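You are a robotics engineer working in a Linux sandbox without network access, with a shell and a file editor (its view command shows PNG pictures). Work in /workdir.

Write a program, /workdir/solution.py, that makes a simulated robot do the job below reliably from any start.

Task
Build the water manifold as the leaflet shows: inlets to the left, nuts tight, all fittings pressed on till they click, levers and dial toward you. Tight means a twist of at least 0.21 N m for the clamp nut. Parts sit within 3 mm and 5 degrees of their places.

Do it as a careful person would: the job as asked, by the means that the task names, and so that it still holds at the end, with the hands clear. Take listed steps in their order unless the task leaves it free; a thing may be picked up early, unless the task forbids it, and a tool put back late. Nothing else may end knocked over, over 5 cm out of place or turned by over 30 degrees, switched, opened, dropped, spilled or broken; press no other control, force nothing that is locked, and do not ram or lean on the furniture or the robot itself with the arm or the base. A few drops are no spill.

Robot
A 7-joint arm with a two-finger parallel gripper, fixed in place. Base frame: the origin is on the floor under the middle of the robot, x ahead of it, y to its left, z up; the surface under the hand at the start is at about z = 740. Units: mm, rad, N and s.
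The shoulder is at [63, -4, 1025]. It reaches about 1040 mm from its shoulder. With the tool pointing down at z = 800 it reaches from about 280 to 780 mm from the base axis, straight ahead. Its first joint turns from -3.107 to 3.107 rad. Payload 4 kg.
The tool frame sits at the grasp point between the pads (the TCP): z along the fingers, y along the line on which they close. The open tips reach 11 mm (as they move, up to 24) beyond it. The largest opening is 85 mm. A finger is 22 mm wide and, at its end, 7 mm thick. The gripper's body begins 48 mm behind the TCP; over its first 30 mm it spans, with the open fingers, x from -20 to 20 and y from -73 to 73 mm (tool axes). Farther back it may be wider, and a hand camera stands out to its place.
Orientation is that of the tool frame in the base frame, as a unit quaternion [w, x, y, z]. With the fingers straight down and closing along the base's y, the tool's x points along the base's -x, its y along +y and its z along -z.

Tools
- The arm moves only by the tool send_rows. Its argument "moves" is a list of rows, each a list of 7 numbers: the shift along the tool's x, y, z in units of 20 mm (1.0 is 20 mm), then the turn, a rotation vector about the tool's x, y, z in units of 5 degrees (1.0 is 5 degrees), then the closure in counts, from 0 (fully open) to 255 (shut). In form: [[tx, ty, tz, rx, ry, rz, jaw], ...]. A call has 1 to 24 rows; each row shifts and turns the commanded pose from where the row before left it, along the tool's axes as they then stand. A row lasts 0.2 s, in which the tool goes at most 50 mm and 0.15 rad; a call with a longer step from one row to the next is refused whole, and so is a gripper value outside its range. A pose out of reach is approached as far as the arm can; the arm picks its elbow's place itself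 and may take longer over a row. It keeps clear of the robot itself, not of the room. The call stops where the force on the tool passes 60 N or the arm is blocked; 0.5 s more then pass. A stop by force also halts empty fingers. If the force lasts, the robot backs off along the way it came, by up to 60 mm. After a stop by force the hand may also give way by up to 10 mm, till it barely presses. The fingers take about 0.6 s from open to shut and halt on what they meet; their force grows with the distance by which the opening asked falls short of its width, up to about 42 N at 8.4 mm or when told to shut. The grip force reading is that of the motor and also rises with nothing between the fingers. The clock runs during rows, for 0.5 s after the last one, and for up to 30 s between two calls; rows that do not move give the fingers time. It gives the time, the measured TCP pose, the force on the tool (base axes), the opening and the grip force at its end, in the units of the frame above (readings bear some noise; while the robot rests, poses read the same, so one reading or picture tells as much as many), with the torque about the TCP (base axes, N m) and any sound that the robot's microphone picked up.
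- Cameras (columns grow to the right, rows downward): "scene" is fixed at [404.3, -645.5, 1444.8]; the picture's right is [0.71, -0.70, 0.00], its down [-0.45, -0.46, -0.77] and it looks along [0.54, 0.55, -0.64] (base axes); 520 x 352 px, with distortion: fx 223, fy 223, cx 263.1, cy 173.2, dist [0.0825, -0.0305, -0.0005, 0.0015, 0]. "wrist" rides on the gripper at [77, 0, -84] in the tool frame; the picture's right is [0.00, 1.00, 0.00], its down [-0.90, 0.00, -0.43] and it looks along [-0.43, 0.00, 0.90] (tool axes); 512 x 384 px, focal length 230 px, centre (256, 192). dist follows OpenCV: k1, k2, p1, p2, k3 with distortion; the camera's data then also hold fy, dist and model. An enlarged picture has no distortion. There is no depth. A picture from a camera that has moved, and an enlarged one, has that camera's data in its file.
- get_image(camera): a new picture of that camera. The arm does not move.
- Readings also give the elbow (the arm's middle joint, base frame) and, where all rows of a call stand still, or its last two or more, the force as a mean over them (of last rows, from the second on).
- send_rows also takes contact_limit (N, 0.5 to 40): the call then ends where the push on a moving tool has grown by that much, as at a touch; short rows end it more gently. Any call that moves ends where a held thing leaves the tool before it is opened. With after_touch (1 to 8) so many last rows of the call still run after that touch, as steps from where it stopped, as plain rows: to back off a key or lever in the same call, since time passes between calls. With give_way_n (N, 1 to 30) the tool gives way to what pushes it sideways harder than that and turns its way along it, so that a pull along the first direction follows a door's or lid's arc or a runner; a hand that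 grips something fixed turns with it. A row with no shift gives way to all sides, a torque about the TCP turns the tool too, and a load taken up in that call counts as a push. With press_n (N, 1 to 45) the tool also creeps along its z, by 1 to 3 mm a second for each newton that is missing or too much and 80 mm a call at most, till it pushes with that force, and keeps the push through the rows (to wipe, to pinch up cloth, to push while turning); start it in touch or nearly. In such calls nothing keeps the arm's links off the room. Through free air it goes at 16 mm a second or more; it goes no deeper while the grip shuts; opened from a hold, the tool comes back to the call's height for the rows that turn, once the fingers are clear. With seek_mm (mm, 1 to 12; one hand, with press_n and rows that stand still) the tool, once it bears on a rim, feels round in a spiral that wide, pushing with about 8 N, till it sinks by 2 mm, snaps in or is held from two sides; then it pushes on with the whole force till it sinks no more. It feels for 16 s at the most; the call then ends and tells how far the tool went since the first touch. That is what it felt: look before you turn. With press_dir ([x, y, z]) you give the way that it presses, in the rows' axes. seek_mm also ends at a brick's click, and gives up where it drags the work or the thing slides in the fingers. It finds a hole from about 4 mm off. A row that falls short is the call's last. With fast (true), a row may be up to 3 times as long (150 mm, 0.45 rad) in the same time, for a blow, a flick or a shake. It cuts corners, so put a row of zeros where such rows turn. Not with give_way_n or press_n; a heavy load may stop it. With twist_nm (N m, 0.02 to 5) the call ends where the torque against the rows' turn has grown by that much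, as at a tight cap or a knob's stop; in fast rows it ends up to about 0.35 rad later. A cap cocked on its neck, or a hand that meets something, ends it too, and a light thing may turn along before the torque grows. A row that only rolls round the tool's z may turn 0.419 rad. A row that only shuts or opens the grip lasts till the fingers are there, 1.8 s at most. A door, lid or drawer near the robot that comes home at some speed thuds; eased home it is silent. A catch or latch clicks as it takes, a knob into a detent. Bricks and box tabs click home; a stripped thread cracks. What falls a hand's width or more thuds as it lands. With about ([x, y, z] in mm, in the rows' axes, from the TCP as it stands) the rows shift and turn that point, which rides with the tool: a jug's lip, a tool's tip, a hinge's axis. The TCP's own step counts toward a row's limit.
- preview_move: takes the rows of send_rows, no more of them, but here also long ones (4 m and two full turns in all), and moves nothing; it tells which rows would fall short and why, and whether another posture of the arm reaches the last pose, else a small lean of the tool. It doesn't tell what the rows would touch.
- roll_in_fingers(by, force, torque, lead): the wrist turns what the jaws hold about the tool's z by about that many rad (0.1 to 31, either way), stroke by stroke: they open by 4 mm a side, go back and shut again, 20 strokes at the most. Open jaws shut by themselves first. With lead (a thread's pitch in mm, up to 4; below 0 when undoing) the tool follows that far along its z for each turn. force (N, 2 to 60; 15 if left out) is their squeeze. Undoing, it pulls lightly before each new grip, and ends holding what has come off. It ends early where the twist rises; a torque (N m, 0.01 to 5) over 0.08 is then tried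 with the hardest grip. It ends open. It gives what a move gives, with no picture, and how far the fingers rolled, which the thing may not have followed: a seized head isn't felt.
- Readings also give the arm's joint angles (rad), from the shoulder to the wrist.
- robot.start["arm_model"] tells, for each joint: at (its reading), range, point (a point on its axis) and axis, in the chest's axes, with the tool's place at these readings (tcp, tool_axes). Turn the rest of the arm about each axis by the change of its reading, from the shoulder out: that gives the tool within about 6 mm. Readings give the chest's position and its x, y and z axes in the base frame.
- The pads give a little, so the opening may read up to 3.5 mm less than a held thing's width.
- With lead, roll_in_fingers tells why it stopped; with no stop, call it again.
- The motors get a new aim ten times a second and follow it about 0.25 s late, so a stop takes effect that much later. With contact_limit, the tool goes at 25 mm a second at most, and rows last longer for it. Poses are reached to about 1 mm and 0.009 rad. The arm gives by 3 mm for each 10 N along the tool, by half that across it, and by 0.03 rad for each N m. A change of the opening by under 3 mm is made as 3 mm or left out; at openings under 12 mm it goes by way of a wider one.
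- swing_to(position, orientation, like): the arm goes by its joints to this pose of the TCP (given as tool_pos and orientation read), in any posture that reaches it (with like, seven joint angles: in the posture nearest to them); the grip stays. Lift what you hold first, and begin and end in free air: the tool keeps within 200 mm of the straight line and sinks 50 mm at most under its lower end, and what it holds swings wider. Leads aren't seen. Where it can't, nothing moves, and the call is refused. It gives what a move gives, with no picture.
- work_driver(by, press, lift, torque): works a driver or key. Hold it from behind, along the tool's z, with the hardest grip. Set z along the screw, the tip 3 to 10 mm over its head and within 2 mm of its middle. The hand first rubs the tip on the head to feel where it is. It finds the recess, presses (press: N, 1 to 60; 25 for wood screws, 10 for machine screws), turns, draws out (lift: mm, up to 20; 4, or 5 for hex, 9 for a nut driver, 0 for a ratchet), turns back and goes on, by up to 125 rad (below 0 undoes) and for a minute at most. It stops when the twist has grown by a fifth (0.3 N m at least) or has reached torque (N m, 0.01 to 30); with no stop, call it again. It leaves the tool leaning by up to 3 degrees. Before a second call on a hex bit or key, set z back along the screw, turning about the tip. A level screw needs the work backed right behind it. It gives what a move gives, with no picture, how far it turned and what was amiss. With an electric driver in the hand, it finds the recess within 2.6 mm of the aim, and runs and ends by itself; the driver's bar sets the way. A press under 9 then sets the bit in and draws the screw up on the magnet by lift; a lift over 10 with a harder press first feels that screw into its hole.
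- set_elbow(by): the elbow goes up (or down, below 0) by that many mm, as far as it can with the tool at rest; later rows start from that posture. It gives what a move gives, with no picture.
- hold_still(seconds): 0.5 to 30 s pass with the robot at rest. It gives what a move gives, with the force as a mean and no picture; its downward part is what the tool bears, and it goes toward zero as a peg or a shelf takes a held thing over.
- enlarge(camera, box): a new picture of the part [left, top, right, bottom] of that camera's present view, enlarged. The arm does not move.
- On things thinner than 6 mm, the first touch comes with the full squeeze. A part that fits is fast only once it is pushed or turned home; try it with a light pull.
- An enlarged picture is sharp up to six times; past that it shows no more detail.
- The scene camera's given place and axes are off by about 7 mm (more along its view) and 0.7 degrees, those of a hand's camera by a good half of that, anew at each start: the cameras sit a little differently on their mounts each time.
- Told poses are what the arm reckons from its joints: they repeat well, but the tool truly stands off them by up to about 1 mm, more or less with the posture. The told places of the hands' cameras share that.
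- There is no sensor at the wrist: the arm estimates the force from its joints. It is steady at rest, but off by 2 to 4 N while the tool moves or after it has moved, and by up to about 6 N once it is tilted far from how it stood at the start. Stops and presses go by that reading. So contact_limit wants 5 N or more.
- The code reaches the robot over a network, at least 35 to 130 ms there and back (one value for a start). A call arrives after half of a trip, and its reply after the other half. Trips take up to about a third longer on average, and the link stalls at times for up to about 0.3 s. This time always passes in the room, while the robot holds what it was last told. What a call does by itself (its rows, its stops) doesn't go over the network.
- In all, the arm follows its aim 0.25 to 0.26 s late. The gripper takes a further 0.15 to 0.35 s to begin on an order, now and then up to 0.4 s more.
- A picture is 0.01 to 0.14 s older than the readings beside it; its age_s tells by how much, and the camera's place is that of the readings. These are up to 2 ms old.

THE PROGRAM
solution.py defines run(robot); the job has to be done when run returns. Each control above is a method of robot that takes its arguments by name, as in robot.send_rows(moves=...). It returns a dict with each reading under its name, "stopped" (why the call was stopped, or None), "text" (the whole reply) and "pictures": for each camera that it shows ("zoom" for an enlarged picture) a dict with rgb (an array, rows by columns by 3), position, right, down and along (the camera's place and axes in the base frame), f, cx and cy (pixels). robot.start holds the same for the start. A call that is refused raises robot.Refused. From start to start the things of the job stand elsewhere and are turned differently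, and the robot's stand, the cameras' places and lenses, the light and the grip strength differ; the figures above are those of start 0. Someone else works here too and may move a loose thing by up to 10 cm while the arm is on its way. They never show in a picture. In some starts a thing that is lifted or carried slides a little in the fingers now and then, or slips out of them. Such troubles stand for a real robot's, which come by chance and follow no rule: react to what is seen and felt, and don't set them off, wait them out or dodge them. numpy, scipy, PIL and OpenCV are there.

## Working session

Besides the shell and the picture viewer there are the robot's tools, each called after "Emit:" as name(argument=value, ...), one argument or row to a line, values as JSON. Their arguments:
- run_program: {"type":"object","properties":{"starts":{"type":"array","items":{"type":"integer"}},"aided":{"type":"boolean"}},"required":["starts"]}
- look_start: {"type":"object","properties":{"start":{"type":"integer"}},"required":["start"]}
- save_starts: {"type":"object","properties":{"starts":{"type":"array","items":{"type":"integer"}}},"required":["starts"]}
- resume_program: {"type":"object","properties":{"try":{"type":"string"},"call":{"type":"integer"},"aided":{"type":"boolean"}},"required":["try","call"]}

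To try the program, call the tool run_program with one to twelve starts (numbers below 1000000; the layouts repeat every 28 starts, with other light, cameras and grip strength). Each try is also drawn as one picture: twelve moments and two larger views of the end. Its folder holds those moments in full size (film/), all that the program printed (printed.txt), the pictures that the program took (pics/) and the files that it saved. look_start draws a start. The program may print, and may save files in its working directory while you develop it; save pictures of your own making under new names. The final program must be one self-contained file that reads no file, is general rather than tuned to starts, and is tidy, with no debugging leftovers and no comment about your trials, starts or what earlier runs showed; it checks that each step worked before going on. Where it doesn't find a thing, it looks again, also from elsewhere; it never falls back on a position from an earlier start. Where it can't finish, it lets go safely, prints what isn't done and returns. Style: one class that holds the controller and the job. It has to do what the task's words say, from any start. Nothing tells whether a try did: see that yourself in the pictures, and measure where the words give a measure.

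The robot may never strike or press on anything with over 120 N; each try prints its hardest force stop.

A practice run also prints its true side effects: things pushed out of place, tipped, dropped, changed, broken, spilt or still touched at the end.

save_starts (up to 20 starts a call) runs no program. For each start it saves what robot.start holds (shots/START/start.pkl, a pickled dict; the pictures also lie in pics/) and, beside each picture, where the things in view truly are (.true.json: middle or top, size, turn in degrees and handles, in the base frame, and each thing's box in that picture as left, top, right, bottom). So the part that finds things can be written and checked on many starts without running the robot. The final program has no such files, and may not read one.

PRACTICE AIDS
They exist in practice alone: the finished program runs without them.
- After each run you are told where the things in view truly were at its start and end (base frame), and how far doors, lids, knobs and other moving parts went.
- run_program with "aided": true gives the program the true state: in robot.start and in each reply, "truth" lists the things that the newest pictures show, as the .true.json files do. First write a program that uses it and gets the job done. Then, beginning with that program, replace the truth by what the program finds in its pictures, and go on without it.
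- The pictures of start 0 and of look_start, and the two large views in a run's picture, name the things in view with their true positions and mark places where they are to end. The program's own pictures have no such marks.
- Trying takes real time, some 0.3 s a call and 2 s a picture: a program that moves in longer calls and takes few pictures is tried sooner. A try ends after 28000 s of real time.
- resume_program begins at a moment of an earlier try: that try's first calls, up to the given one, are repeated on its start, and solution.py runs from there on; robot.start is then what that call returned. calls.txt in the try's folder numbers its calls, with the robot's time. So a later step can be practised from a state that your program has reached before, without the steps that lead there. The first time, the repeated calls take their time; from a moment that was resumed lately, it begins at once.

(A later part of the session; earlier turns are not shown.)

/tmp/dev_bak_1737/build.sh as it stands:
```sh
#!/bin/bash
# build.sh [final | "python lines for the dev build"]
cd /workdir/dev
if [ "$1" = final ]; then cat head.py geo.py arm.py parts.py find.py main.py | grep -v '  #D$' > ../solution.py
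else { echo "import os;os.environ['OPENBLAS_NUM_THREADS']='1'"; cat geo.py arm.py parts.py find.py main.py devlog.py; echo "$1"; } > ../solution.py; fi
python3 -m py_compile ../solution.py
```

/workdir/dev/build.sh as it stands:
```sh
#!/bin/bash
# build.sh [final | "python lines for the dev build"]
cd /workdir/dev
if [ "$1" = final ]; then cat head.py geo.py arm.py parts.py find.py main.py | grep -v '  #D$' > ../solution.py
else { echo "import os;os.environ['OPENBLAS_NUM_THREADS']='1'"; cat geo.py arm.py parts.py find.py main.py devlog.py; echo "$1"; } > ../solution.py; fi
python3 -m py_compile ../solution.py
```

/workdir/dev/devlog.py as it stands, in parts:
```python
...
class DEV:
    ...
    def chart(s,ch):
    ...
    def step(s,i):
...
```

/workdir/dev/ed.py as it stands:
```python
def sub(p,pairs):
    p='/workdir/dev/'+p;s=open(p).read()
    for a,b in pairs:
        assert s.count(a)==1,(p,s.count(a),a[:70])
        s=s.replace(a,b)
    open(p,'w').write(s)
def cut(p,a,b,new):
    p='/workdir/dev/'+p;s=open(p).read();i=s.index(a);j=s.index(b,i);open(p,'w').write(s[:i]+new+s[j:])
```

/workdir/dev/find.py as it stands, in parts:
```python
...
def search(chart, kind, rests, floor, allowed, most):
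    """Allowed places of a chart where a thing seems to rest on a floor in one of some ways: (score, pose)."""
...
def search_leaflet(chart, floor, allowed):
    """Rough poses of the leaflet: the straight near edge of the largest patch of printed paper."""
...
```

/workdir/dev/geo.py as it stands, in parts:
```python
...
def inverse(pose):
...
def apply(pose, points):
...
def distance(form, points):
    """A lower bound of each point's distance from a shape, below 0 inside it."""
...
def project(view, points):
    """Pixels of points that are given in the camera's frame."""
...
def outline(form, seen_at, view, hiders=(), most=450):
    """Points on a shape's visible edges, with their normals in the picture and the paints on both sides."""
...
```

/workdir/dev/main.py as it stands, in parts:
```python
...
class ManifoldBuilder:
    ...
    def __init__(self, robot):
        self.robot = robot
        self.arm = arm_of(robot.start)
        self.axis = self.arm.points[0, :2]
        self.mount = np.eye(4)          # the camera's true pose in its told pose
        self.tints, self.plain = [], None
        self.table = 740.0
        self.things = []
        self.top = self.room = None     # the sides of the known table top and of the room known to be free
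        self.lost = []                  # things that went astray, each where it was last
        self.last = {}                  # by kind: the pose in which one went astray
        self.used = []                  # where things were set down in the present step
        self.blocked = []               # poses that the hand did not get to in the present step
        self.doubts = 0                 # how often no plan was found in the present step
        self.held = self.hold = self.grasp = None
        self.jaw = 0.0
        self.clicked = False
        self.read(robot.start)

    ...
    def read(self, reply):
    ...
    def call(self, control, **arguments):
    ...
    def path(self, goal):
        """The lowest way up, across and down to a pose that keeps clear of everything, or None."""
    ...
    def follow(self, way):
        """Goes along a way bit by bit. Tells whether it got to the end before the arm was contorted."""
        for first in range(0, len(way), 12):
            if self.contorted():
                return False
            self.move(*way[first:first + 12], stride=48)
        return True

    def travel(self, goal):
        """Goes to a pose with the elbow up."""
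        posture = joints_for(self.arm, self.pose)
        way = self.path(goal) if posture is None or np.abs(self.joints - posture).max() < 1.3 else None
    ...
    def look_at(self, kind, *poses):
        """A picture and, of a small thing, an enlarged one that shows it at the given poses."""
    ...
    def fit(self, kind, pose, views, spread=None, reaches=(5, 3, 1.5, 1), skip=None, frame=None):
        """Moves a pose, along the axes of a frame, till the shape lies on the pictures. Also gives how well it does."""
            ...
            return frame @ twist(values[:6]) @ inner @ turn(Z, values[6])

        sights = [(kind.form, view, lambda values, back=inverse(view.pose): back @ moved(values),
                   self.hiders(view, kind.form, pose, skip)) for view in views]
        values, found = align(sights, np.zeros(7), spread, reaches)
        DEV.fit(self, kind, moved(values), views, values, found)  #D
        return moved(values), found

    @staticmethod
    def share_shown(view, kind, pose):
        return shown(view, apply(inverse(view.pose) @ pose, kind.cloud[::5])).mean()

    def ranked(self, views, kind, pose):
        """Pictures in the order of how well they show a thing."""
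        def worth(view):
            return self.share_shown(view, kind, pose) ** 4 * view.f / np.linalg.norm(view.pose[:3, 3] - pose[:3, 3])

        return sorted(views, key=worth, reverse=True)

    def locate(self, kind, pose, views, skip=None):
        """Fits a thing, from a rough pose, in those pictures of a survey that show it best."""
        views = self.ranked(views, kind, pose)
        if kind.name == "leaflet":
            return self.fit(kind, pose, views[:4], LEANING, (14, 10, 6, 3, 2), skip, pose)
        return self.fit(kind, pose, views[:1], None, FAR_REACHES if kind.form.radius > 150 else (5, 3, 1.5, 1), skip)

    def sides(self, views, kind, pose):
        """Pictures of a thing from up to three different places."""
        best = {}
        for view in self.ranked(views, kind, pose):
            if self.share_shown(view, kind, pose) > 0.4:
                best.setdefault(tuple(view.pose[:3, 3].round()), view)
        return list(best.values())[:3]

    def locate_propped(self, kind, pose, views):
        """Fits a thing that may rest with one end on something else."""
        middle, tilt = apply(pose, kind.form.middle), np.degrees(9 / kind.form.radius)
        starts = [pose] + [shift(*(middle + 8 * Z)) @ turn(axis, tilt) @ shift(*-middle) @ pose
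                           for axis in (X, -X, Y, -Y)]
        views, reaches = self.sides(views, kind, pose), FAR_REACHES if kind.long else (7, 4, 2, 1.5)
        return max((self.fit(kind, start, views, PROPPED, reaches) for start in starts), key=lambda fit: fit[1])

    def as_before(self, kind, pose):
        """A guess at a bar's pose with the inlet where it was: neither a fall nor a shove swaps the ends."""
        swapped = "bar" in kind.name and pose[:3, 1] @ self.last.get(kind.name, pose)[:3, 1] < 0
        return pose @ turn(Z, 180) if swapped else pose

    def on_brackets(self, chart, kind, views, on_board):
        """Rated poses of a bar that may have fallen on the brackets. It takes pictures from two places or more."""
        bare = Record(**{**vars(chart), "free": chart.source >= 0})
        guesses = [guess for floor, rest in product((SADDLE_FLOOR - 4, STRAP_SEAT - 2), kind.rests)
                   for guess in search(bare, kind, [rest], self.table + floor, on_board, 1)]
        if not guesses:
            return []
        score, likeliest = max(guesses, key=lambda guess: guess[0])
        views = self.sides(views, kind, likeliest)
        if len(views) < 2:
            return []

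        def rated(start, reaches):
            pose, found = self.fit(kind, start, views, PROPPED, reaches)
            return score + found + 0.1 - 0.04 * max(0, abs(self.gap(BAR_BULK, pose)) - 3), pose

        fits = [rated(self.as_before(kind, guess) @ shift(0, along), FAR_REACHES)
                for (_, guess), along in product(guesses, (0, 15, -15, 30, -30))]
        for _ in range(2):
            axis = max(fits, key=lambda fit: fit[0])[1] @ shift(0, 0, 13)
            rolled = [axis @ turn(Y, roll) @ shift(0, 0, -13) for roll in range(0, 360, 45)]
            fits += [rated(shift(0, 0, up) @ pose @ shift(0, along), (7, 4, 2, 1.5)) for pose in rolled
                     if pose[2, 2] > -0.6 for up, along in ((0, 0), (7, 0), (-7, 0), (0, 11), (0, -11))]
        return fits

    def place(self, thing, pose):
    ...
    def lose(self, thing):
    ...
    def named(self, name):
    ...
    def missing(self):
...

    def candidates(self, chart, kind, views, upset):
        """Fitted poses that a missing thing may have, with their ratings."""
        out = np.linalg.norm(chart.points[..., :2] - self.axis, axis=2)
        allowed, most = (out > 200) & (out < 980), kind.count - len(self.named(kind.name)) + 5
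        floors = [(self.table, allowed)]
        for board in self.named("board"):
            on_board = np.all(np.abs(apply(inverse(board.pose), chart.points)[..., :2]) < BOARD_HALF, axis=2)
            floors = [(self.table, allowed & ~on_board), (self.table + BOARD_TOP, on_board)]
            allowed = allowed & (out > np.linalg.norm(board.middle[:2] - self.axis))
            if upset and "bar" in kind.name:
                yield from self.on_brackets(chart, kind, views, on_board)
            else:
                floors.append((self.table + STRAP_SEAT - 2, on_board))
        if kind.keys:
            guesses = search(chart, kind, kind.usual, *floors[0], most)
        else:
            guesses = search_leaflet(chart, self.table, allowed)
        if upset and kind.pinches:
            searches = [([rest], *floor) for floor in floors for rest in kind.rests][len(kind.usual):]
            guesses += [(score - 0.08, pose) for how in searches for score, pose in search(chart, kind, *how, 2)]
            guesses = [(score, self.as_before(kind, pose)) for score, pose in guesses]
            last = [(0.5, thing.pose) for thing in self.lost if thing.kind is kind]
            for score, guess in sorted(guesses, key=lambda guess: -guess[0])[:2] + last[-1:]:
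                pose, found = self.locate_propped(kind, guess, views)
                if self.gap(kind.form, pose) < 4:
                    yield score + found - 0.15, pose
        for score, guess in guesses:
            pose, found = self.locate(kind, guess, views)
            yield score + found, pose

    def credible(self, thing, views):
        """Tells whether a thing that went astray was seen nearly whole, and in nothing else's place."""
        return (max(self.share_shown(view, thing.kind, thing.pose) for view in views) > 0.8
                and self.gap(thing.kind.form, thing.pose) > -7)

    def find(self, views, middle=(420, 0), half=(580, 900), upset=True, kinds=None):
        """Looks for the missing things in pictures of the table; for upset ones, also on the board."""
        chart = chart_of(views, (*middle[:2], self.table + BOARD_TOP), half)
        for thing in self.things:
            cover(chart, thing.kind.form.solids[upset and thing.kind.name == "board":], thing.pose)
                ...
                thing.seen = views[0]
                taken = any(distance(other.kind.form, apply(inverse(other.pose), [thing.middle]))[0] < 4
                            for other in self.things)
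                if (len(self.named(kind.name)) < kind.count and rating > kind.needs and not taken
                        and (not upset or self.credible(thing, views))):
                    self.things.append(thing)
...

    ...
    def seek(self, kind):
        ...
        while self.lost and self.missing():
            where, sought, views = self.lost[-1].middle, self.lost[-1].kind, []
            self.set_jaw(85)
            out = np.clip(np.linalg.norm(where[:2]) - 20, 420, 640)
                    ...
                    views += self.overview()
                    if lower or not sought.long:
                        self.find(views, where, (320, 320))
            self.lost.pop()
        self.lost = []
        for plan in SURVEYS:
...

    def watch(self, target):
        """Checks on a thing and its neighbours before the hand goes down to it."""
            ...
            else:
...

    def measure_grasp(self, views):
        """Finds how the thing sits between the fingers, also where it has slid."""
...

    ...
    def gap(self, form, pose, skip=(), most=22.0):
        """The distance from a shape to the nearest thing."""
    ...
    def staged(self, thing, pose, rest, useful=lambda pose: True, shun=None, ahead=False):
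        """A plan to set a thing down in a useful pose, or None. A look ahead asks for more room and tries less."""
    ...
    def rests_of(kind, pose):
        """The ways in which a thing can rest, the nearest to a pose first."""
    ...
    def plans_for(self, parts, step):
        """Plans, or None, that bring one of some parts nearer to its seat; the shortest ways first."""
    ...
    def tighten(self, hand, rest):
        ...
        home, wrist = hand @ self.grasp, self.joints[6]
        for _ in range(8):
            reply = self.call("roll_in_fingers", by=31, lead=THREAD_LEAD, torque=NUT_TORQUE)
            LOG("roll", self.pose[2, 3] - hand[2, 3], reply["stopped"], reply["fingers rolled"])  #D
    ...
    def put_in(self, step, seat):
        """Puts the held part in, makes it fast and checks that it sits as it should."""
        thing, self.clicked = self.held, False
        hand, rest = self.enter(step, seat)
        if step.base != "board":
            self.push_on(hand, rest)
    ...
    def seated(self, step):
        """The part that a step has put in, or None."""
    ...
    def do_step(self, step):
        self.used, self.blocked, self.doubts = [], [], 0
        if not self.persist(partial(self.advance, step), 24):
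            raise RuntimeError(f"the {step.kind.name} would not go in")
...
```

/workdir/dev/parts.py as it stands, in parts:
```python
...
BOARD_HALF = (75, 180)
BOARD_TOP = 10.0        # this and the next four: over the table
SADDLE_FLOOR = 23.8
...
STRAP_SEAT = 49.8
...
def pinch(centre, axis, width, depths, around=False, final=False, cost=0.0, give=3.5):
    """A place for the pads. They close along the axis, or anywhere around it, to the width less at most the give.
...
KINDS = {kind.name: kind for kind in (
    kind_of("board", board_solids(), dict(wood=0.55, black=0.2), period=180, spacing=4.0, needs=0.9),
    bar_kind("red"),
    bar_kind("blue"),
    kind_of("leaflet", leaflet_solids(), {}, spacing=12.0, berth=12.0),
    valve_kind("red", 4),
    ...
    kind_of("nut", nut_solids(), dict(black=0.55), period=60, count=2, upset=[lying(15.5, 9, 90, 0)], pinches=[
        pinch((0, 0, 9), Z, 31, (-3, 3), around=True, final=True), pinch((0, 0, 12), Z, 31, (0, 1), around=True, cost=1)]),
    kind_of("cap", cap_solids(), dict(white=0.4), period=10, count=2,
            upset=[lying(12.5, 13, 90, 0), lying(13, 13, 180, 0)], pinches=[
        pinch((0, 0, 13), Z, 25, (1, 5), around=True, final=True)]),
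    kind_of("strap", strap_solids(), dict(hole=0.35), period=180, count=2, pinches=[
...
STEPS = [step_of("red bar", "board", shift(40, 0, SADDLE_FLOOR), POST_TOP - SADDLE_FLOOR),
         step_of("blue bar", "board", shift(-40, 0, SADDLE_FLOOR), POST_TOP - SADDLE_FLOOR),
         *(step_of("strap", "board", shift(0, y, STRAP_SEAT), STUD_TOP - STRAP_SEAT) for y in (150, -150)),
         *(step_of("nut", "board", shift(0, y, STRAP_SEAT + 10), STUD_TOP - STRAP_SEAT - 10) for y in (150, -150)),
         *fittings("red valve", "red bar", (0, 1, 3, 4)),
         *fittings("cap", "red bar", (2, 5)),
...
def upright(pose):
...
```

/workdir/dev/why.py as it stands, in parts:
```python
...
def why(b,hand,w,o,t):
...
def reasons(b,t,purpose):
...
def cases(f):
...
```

```bash
cd /workdir; dev/build.sh; ( (timeout 200 python3 dev/rp3.py runs/041_start48; timeout 200 python3 dev/rp3.py runs/041_start52; timeout 150 python3 dev/rp3.py runs/041_start57 ) & (timeout 200 python3 dev/rp3.py runs/041_start55; timeout 150 python3 dev/rp3.py runs/041_start70; timeout 200 python3 dev/rp3.py runs/041_start64); wait) 2>&1 | cut -c1-80; for s in 52 64 57; do echo == $s; grep -n "FORCED strap" runs/041_start$s/log.txt | tail -1; done; awk '/== step 3/{f=1} /== step 4/{f=0} f' runs/041_start52/log.txt | cut -c1-170 | head -20; awk '/== step 2/{f=1} /== step 4/{f=0} f' runs/041_start64/log.txt | grep -v "plan\|grasp" | cut -c1-150 | head -30
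```

```text
Not finished: dev stop. Still to be put in: red bar, blue bar, strap, strap, nut
troubles 9 calls 353 t 687 cpu 56 wall 55
Not finished: dev stop. Still to be put in: red bar, blue bar, strap, strap, nut
troubles 9 calls 515 t 898 cpu 71 wall 71
Not finished: dev stop. Still to be put in: red bar, blue bar, strap, strap, nut
troubles 10 calls 509 t 841 cpu 45 wall 45
Not finished: dev stop. Still to be put in: red bar, blue bar, strap, strap, nut
troubles 8 calls 507 t 896 cpu 70 wall 70
Not finished: dev stop. Still to be put in: red bar, blue bar, strap, strap, nut
troubles 6 calls 1232 t 11492 cpu 63 wall 63
Not finished: dev stop. Still to be put in: red bar, blue bar, strap, strap, nut
troubles 24 calls 2212 t 4003 cpu 175 wall 175
== 52
68:#283 384s p78 FORCED strap 11.93 [-15.7 -133.5 104.4]
== 64
34:#114 179s p28 FORCED strap 1.78 [-10.1 181.4 104.4]
== 57
37:#133 206s p32 FORCED strap -25.76 [4.7 210.1 103.8]
#226 306s p70 == step 3 strap cpu 30.29
#226 306s p70 plan strap [819.7 194.8 744.9] rake yaw -5 lean 25 w 40 q [-0.7 0.4 1.1 -0.7]
#231 313s p72 plan strap [821.9 196.4 744.9] rake yaw -5 lean 25 w 40 q [-0.3 0.6 0.9 -0.7]
#242 329s p72 plan strap [782.7 200.4 744.9] (to [700.0 220.0 739.9] up) yaw 84 lean 25 w 37 q [-0.2 0.6 0.8 -0.8]
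#249 340s p74 plan strap [781.1 200.7 744.9] (to [700.0 220.0 739.9] up) yaw 84 lean 25 w 37 q [-0.8 0.4 1.4 1.3]
#254 347s p74 pick strap 22.10 [-0.6 0.1 0.0 -0.0 -0.3 -0.1]
#260 355s p76 grasp strap [-0.5 -1.0 0.7 -0.3 -1.4 0.1] 0.90
#263 359s p76 down [0.2 -0.1 0.3] [0.5 0.3 1.8] [-0.9 0.3 2.3]
#266 363s p76 plan strap [700.0 220.0 744.9] mount yaw 89 lean 0 w 37 q [-0.3 -0.3 1.2 1.6]
#270 366s p78 plan strap [700.9 219.2 744.9] mount yaw 90 lean 0 w 37 q [-0.0 0.0 1.4 1.2]
#278 376s p78 pick strap 22.10 [-0.5 -0.3 -0.4 -0.2 -0.1 -0.0]
#283 384s p78 FORCED strap 11.93 [-15.7 -133.5 104.4]
#283 384s p78 TROUBLE InterruptedError() ((persist 1862) (advance 1842) (drop 1960))
#293 392s p84 find strap ((1.07 0) (1.01 2) (0.76 0) (0.68 0))
#297 397s p87 find strap ((1.06 0) (1.01 2) (0.76 0) (0.68 0))
#323 424s p102 find strap ((1.38 0) (1.10 1) (0.88 0) (0.86 0))
#351 455s p120 find strap ((1.05 0) (1.00 1) (0.89 0) (0.87 0))
#351 455s p120 TROUBLE RuntimeError('no strap is to be found') ((do_step 1871) (persist 1862) (advance 1826) (seek 1271))
#99 156s p26 == step 2 strap cpu 21.63
#109 169s p28 pick strap 22.10 [-0.9 -0.5 0.5 -0.1 0.1 0.0]
#114 179s p28 FORCED strap 1.78 [-10.1 181.4 104.4]
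#114 179s p28 TROUBLE InterruptedError() ((persist 1862) (advance 1842) (drop 1960))
#124 187s p34 find strap ((1.05 0) (0.69 0) (0.69 0) (0.65 0))
#128 192s p37 find strap ((0.84 5) (0.71 8) (0.69 0) (0.68 0))
#137 206s p39 pick strap 22.10 [0.6 -0.1 -0.7 -0.0 0.1 0.4]
#143 213s p41 aim strap [460.8 100.4 789.6] [0.5 -0.3 0.0] 0.73
#149 221s p41 wiggle 1.50 15.17 [0.1 -0.0 -10.0 0.2 -0.2 -0.2]
#150 226s p41 wiggle 2.50 15.57 [-0.2 -0.7 -9.6 -0.3 -0.1 -0.2]
#151 231s p41 wiggle 3.50 16.87 [0.0 -1.2 -8.3 -0.2 0.1 -0.1]
#152 237s p41 enter strap (0 0) 16.87 25.20 [0.2 1.3] [-2.2 3.4 7.8]
#156 239s p43 aim strap [461.1 100.8 789.6] [0.8 0.1 0.0] 0.75
#162 247s p43 wiggle 1.50 16.14 [-0.1 0.7 -9.1 -0.1 0.1 -0.1]
#163 252s p43 wiggle 2.50 16.84 [-0.2 -0.5 -8.4 -0.1 0.2 -0.4]
#164 257s p43 wiggle 3.50 16.94 [-0.2 -1.0 -8.3 0.1 0.2 -0.3]
#165 263s p43 enter strap (0 0) 17.04 25.20 [-0.0 1.0] [-1.7 3.1 7.0]
#169 265s p45 aim strap [461.3 100.6 789.6] [1.0 -0.1 0.0] 0.73
#175 273s p45 wiggle 1.50 16.31 [0.6 -0.4 -8.9 0.5 -0.1 -0.1]
#176 278s p45 wiggle 2.50 16.81 [0.9 -1.1 -8.4 0.3 -0.1 -0.1]
#177 284s p45 wiggle 3.50 16.71 [0.8 -1.1 -8.5 0.3 -0.1 0.1]
#178 289s p45 enter strap (-1 0) 16.81 25.20 [0.4 0.7] [0.7 3.3 8.3]
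#182 291s p47 aim strap [460.9 100.5 789.6] [0.6 -0.2 0.0] 0.74
#190 299s p47 wiggle 1.50 -0.23 [0.6 0.2 -25.4 -0.5 -0.0 0.0]
#191 305s p47 wiggle 2.50 0.37 [1.2 -0.3 -24.8 0.1 0.1 -0.1]
#192 310s p47 wiggle 3.50 12.47 [-0.1 -0.4 -12.7 -0.2 -0.3 0.0]
#193 315s p47 enter strap (0 1) 16.47 25.20 [-0.2 1.1] [-3.4 4.0 6.9]
#198 318s p49 aim strap [461.0 100.5 789.6] [0.7 -0.3 -0.0] 0.72
#204 326s p49 wiggle 1.50 16.57 [-0.4 -0.2 -8.6 0.2 -0.1 0.1]
#205 332s p49 wiggle 2.50 16.77 [-0.0 -0.2 -8.4 -0.0 -0.0 -0.0]
```

```bash
cd /workdir; cat > /tmp/v2.py <<'E'
exec(open('/workdir/dev/why.py').read())
ims=[]
for run,n0 in (('041_start48',None),('041_start52',293),('041_start55',None),('041_start64',124),('041_start70',None),('041_start57',None)):
    C=[c for c in cases('/tmp/cases/%s.pkl'%run) if len(c[3]['views'])==6 and c[2].lost and c[2].lost[-1].kind.name=='strap']
    print(run,[c[1] for c in C])
    _,n,b,k=[c for c in C if c[1]==n0][0] if n0 else C[-1]
    w=b.lost[-1].pose[:3,3]*(1,1,0)+(0,0,780)
    for v in k['views'][0:6:3]:
        p=project(v,apply(inverse(v.pose),w));x,y=np.clip(p,(80,60),(432,324)).astype(int)
        ims.append(cv2.resize(v.rgb[y-60:y+60,x-80:x+80,::-1],None,fx=2.2,fy=2.2,interpolation=cv2.INTER_CUBIC))
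cv2.imwrite('/tmp/a.png',np.vstack([np.hstack(ims[i:i+4]) for i in range(0,len(ims),4)]))
E
timeout 200 python3 /tmp/v2.py
```

```text
041_start48 [117, 201]
041_start52 [175, 200, 293]
041_start55 [121, 173]
041_start64 [124, 455, 1852, 1886, 2006, 2044]
041_start70 [153, 295, 364]
041_start57 [143, 390]
```

View /tmp/a.png

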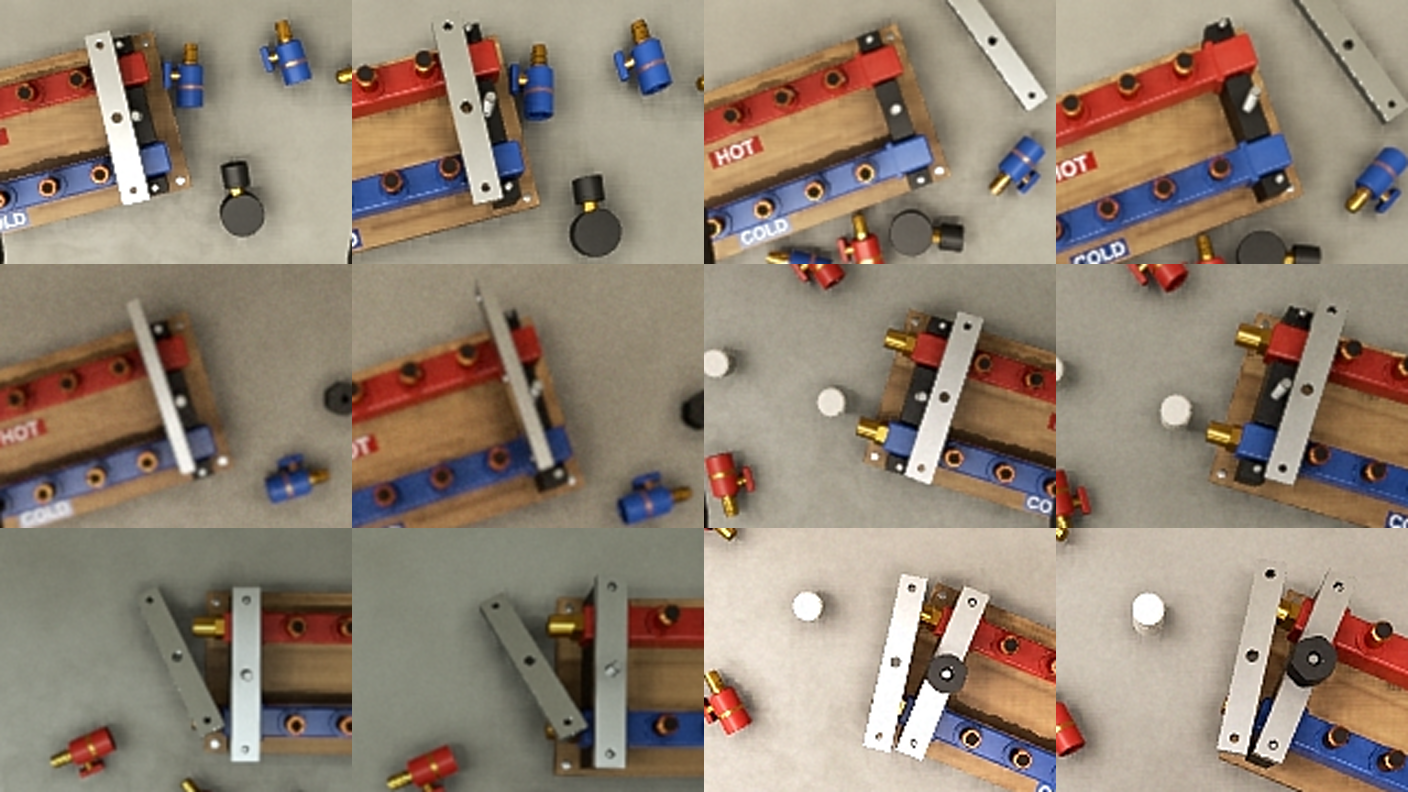

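```bash
cd /workdir; cat > /tmp/p3.py <<'E'
import sys;sys.path.insert(0,'dev')
from ed import *
sub('parts.py',[('''pinch((0, 0, 12), Z, 31, (0, 1), around=True, cost=1)]),''','''pinch((0, 0, 12), Z, 31, (0, 1), around=True, cost=1),
        pinch((0, 0, 9), Z, 18, (-4, 5), cost=3)]),'''),
('''        pinch((0, 0, 13), Z, 25, (1, 5), around=True, final=True)]),''','''        pinch((0, 0, 13), Z, 25, (1, 5), around=True, final=True), pinch((0, 0, 13), Z, 26, (-2, 5), cost=3)]),''')])
cut('main.py','    def on_brackets(','        if not guesses:','''    def on_brackets(self, chart, kind, views, on_board):
        """Rated poses of a bar that may have fallen on the brackets. It takes pictures from two places or more."""
        guesses = [guess for floor, rest in product((SADDLE_FLOOR - 4, STRAP_SEAT - 2), kind.rests)
                   for guess in search(chart, kind, [rest], self.table + floor, on_board, 1)]
''')
cut('main.py','    def candidates(','    def credible(','''    def candidates(self, chart, kind, views, upset):
        """Fitted poses that a missing thing may have, with their ratings."""
        out = np.linalg.norm(chart.points[..., :2] - self.axis, axis=2)
        allowed, most = (out > 200) & (out < 980), kind.count - len(self.named(kind.name)) + 5
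        bare = Record(**{**vars(chart), "free": chart.source >= 0}) if kind.long else chart
        floors = [(chart, self.table, allowed)]
        for board in self.named("board"):
            beyond = np.max(np.abs(apply(inverse(board.pose), chart.points)[..., :2]) - BOARD_HALF, axis=2)
            floors = [(chart, self.table, allowed & (beyond > 0)), (chart, self.table + BOARD_TOP, beyond < 0)]
            allowed = allowed & (out > np.linalg.norm(board.middle[:2] - self.axis))
            if upset and "bar" in kind.name:
                yield from self.on_brackets(bare, kind, views, beyond < 0)
            else:
                floors.append((bare, self.table + STRAP_SEAT - 1, beyond < 0))
        if kind.keys:
            guesses = search(chart, kind, kind.usual, *floors[0][1:], most)
        else:
            guesses = search_leaflet(chart, self.table, allowed)
        if upset and kind.pinches:
            for (part, floor, cells), rest in list(product(floors, kind.rests))[len(kind.usual):]:
                guesses += [(score - 0.08, pose) for score, pose in search(part, kind, [rest], floor, cells, 3)]
            guesses = [(score, self.as_before(kind, pose)) for score, pose in guesses if not self.taken(kind, pose)]
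            last = [(0.5, thing.pose) for thing in self.lost if thing.kind is kind]
            for score, guess in sorted(guesses, key=lambda guess: -guess[0])[:2] + last[-1:]:
                pose, found = self.locate_propped(kind, guess, views)
                if self.gap(kind.form, pose) < 4:
                    yield score + found - 0.15, pose
        for score, guess in guesses:
            pose, found = self.locate(kind, guess, views)
            yield score + found, pose

    def taken(self, kind, pose):
        """Tells whether a known thing is where the middle of another would be."""
        middle = apply(pose, [kind.form.middle])
        return any(distance(other.kind.form, apply(inverse(other.pose), middle))[0] < 4 for other in self.things)

''')
sub('main.py',[('''                taken = any(distance(other.kind.form, apply(inverse(other.pose), [thing.middle]))[0] < 4
                            for other in self.things)
                if (len(self.named(kind.name)) < kind.count and rating > kind.needs and not taken
''','''                if (len(self.named(kind.name)) < kind.count and rating > kind.needs and not self.taken(kind, pose)
'''),
('''                    if lower or not sought.long:
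                        self.find(views, where, (320, 320))
''','''                    if lower or not sought.long:
                        self.recheck(views, where)
                        self.find(views, where, (320, 320))
'''),
('''            where, sought, views = self.lost[-1].middle, self.lost[-1].kind, []
''','''            stray, views = self.lost[0], []
            where, sought = stray.middle, stray.kind
'''),
('''            self.lost.pop()
''','''            self.lost.pop(0)
'''),
('''        for _ in range(8):
            reply = self.call("roll''','''        for _ in range(5):
            reply = self.call("roll'''),
('''        thing, self.clicked = self.held, False
''','''        thing, self.clicked = self.held, False
        self.entries += 1
'''),
('''        self.held = self.hold = self.grasp = None
''','''        self.entries = 0                # how often a part was brought to its seat in the present step
        self.held = self.hold = self.grasp = None
'''),
('''        self.used, self.blocked, self.doubts = [], [], 0
''','''        self.used, self.blocked, self.doubts, self.entries = [], [], 0, 0
'''),
('''            return True
        plan = None
''','''            return True
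        if self.entries > 4:
            raise RuntimeError(f"the {step.kind.name} does not go in")
        plan = None
''')])
cut('main.py','    def watch(','    def measure_grasp(','''    @staticmethod
    def confirmed(thing, found):
        """Tells whether enough of a thing's outline was found."""
        return found > (0.72 if not thing.kind.long else 0.45 if upright(thing.pose) else 0.32)

    def recheck(self, views, where, skip=None):
        """Counts the loose things round a point as astray if pictures show that they are gone."""
        for thing in [thing for thing in self.things if thing.loose and thing is not skip]:
            view = self.ranked(views, thing.kind, thing.pose)[0]
            if np.linalg.norm(thing.middle - where) < 200 and self.share_shown(view, thing.kind, thing.pose) > 0.9:
                found = self.fit(thing.kind, thing.pose, [view], reaches=(4, 2), skip=thing)[1]
                if not self.confirmed(thing, found + 0.3):
                    LOG("LOST", thing.kind.name, thing.middle, found + 0.3, False)  #D
                    self.lose(thing)

    def watch(self, target):
        """Checks on a thing and its neighbours before the hand goes down to it."""
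        views, where = self.look_at(target.kind, target.pose), target.middle
        pose, found = self.fit(target.kind, target.pose, views[-1:], skip=target)
        target.seen = views[0]
        if self.confirmed(target, found):
            self.place(target, pose)
        else:
            LOG("LOST", target.kind.name, target.middle, found, True)  #D
            self.lose(target)
        self.recheck(views[:1], where, target)
        if self.lost:
            self.find(views, where, (220, 220), kinds=[name for name in KINDS if "bar" not in name])

''')
E
python3 /tmp/p3.py; dev/build.sh; cat > /tmp/c6.py <<'E'
exec(open('/workdir/dev/why.py').read())
np.set_printoptions(precision=1,suppress=True,linewidth=200)
ims=[]
for spec in sys.argv[2:]:
  run,ns=spec.split(':');ns=[int(x) for x in ns.split(',')]
  for tag,n,b,k in cases('/tmp/cases/%s.pkl'%run):
    if n not in ns: continue
    B=b.named('board')[0].pose;t0=time.time();b.blocked=[];b.used=[];b.doubts=0;b.entries=0
    if k['args']: b.recheck(k['views'],k['args'][0])
    old=list(b.things);M=[kk.name for kk in b.missing()];open('/tmp/log%d.txt'%os.getpid(),'w');R=[]
    LOG=lambda *a:R.append(a)
    b.find(k['views'],*k['args'])
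    print(run,n,len(k['views']),'%.0fs'%(time.time()-t0),[(a[1],[(round(r,2),t) for r,t in a[2][:3]]) for a in R if a[0]=='find'],flush=True)
    for t in b.things[len(old):]:
        print('    ',t.kind.name,apply(inverse(B),t.middle),(inverse(B)@t.pose)[:3,2],end=' ')
        for v in (b.sides(k['views'],t.kind,t.pose)*2)[:2]:
            line=outline(t.kind.form,inverse(v.pose)@t.pose,v,most=900);im=v.rgb.copy()
            for p in line.pixels: cv2.circle(im,tuple(np.round(p*16).astype(int)),6,(0,255,0),-1,cv2.LINE_8,4)
            x,y=np.clip(line.pixels.mean(0),(110,110),(402,274)).astype(int);im=im[y-110:y+110,x-110:x+110,::-1].copy();cv2.putText(im,run[-2:]+' %d'%n,(3,14),0,.5,(0,255,255));ims.append(im)
        try:
            st=[s for s in STEPS if s.kind is t.kind and not b.seated(s)][0]
            p=next(filter(None,chain(b.plans_for([t],st),(b.staged(t,t.pose,r) for r in b.rests_of(t.kind,t.pose)[:1]))));print('plan w',p.hold.width,'mount' if p.seat is not None else 'rake' if p.spot is None else p.spot[2,:3])
        except Exception as e: print('noplan',repr(e),reasons(b,t,'fetch'))
while len(ims)%6: ims.append(0*ims[-1])
cv2.imwrite(sys.argv[1],np.vstack([np.hstack(ims[i:i+6]) for i in range(0,len(ims),6)]))
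E
(timeout 500 python3 /tmp/c6.py /tmp/a1.png 041_start48:117,201 041_start52:175,200,293 041_start55:121,173 > /tmp/o1 2>&1 & timeout 500 python3 /tmp/c6.py /tmp/a2.png 041_start64:124,455,1852 041_start70:153,295,364 041_start57:143,390 >/tmp/o2 2>&1; wait); cat /tmp/o1 /tmp/o2 | cut -c1-230; python3 -c "
import cv2,numpy as np;cv2.imwrite('/tmp/a.png',np.vstack([cv2.imread('/tmp/a1.png'),cv2.imread('/tmp/a2.png')]))"
```

```text
041_start48 117 6 3s [('red valve', [(1.52, 90), (0.86, 90), (0.64, 90)]), ('strap', [(1.59, 0), (0.93, 0), (0.86, 0)])]
     red valve [-14.4 283.2  10.7] [ 0.6  0.8 -0. ] plan w 13 [ 0.3 -0.9  0. ]
     strap [  0.3 220.1   5. ] [-0. -0.  1.] plan w 22 mount
041_start48 201 6 2s [('strap', [(0.66, 0), (0.65, 0), (0.63, 0)])]
041_start52 175 6 2s [('strap', [(1.22, 0), (0.88, 0), (0.87, 0)])]
     strap [ 20.1 228.3   5. ] [-0. -0.  1.] plan w 22 mount
041_start52 200 6 2s [('strap', [(1.52, 0), (1.01, 0), (0.87, 2)])]
     strap [ 22.3 228.4   5. ] [-0. -0.  1.] plan w 22 mount
041_start52 293 6 3s [('blue valve', [(1.59, 90), (0.89, 90), (0.53, 0)]), ('strap', [(1.23, 0), (0.93, 0), (0.9, 0)])]
     blue valve [  39.3 -368.6   10.4] [ 0.5 -0.8 -0. ] plan w 58 [ 0.3 -0.9  0. ]
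     strap [  28.7 -258.     5. ] [-0.  0.  1.] plan w 22 mount
041_start55 121 6 2s [('strap', [(1.54, 0), (1.26, 0), (1.07, 0)])]
     strap [ 11.2 231.3   5. ] [ 0. -0.  1.] plan w 22 mount
041_start55 173 6 2s [('strap', [(1.02, 0), (0.99, 0), (0.92, 8)])]
041_start64 124 6 2s [('strap', [(1.2, 0), (1.14, 6), (1.1, 0)])]
     strap [  6.2 131.   53.8] [-0. -0.  1.] noplan StopIteration() {'gap:board': 34, 'ik': 64, 'gap:red bar': 10}
041_start64 455 6 2s [('strap', [(1.45, 0), (1.18, 0), (1.04, 0)])]
     strap [160.2 190.9   5. ] [-0. -0.  1.] plan w 22 [0. 0. 1.]
     strap [  5.2 127.8  53.8] [-0. -0.  1.] noplan StopIteration() {'gap:board': 28, 'ik': 66, 'gap:red bar': 14}
041_start64 1852 6 2s [('strap', [(1.28, 2), (1.09, 0), (0.9, 1)])]
     strap [ 39.2 -44.5  53.8] [-0. -0.  1.] plan w 22 mount
041_start70 153 6 1s [('strap', [(0.89, 0), (0.88, 0), (0.77, 6)])]
041_start70 295 6 1s [('strap', [(0.81, 0), (0.8, 0), (0.76, 0)])]
041_start70 364 6 2s [('strap', [(1.11, 0), (1.05, 5), (0.74, 0)])]
     strap [38.4  0.3 53.8] [ 0. -0.  1.] plan w 22 mount
041_start57 143 6 2s [('strap', [(0.99, 0), (0.94, 0), (0.87, 1)])]
041_start57 390 6 2s [('strap', [(1.11, 0), (1.01, 0), (0.91, 0)])]
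     strap [36.1 45.3 53.8] [-0. -0.  1.] plan w 22 mount
```

View /tmp/a.png

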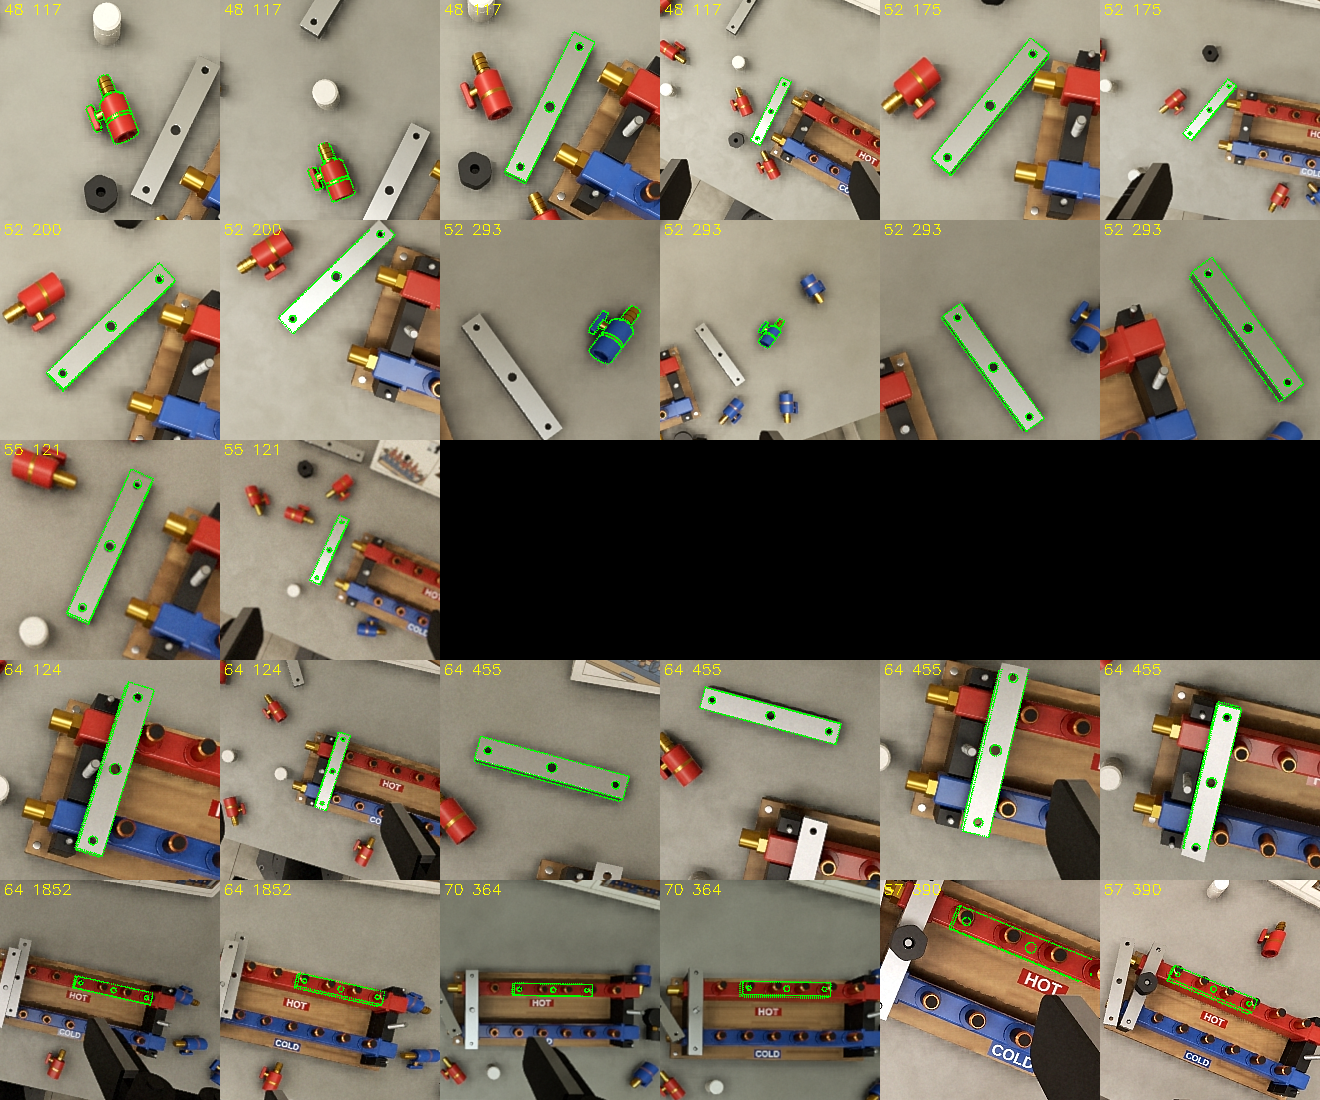

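```bash
cd /workdir; ls; wc -l dev/*.py; cat dev/build.sh
```

```text
__pycache__
dev
pics
runs
shots
solution.py
start0
summ.py
    11 dev/acc.py
    67 dev/arm.py
    78 dev/base.py
    25 dev/d1.py
    63 dev/d2.py
    15 dev/d3.py
    66 dev/devlog.py
    42 dev/dims.py
    15 dev/e1.py
    33 dev/e2.py
     9 dev/e3.py
    20 dev/e4.py
    25 dev/e5.py
    20 dev/e6.py
    20 dev/e7.py
     8 dev/ed.py
    43 dev/exp.py
  1781 dev/final_034.py
   171 dev/find.py
   117 dev/find_old.py
   257 dev/geo.py
     6 dev/head.py
    30 dev/lay.py
  1199 dev/main.py
    13 dev/mont.py
   233 dev/parts.py
    27 dev/replay.py
    21 dev/rp2.py
    29 dev/rp3.py
    35 dev/t1.py
     9 dev/t2.py
    35 dev/t3.py
    32 dev/tri.py
    39 dev/why.py
  4594 total
#!/bin/bash
# build.sh [final | "python lines for the dev build"]
cd /workdir/dev
if [ "$1" = final ]; then cat head.py geo.py arm.py parts.py find.py main.py | grep -v '  #D$' > ../solution.py
else { echo "import os;os.environ['OPENBLAS_NUM_THREADS']='1'"; cat geo.py arm.py parts.py find.py main.py devlog.py; echo "$1"; } > ../solution.py; fi
python3 -m py_compile ../solution.py
```

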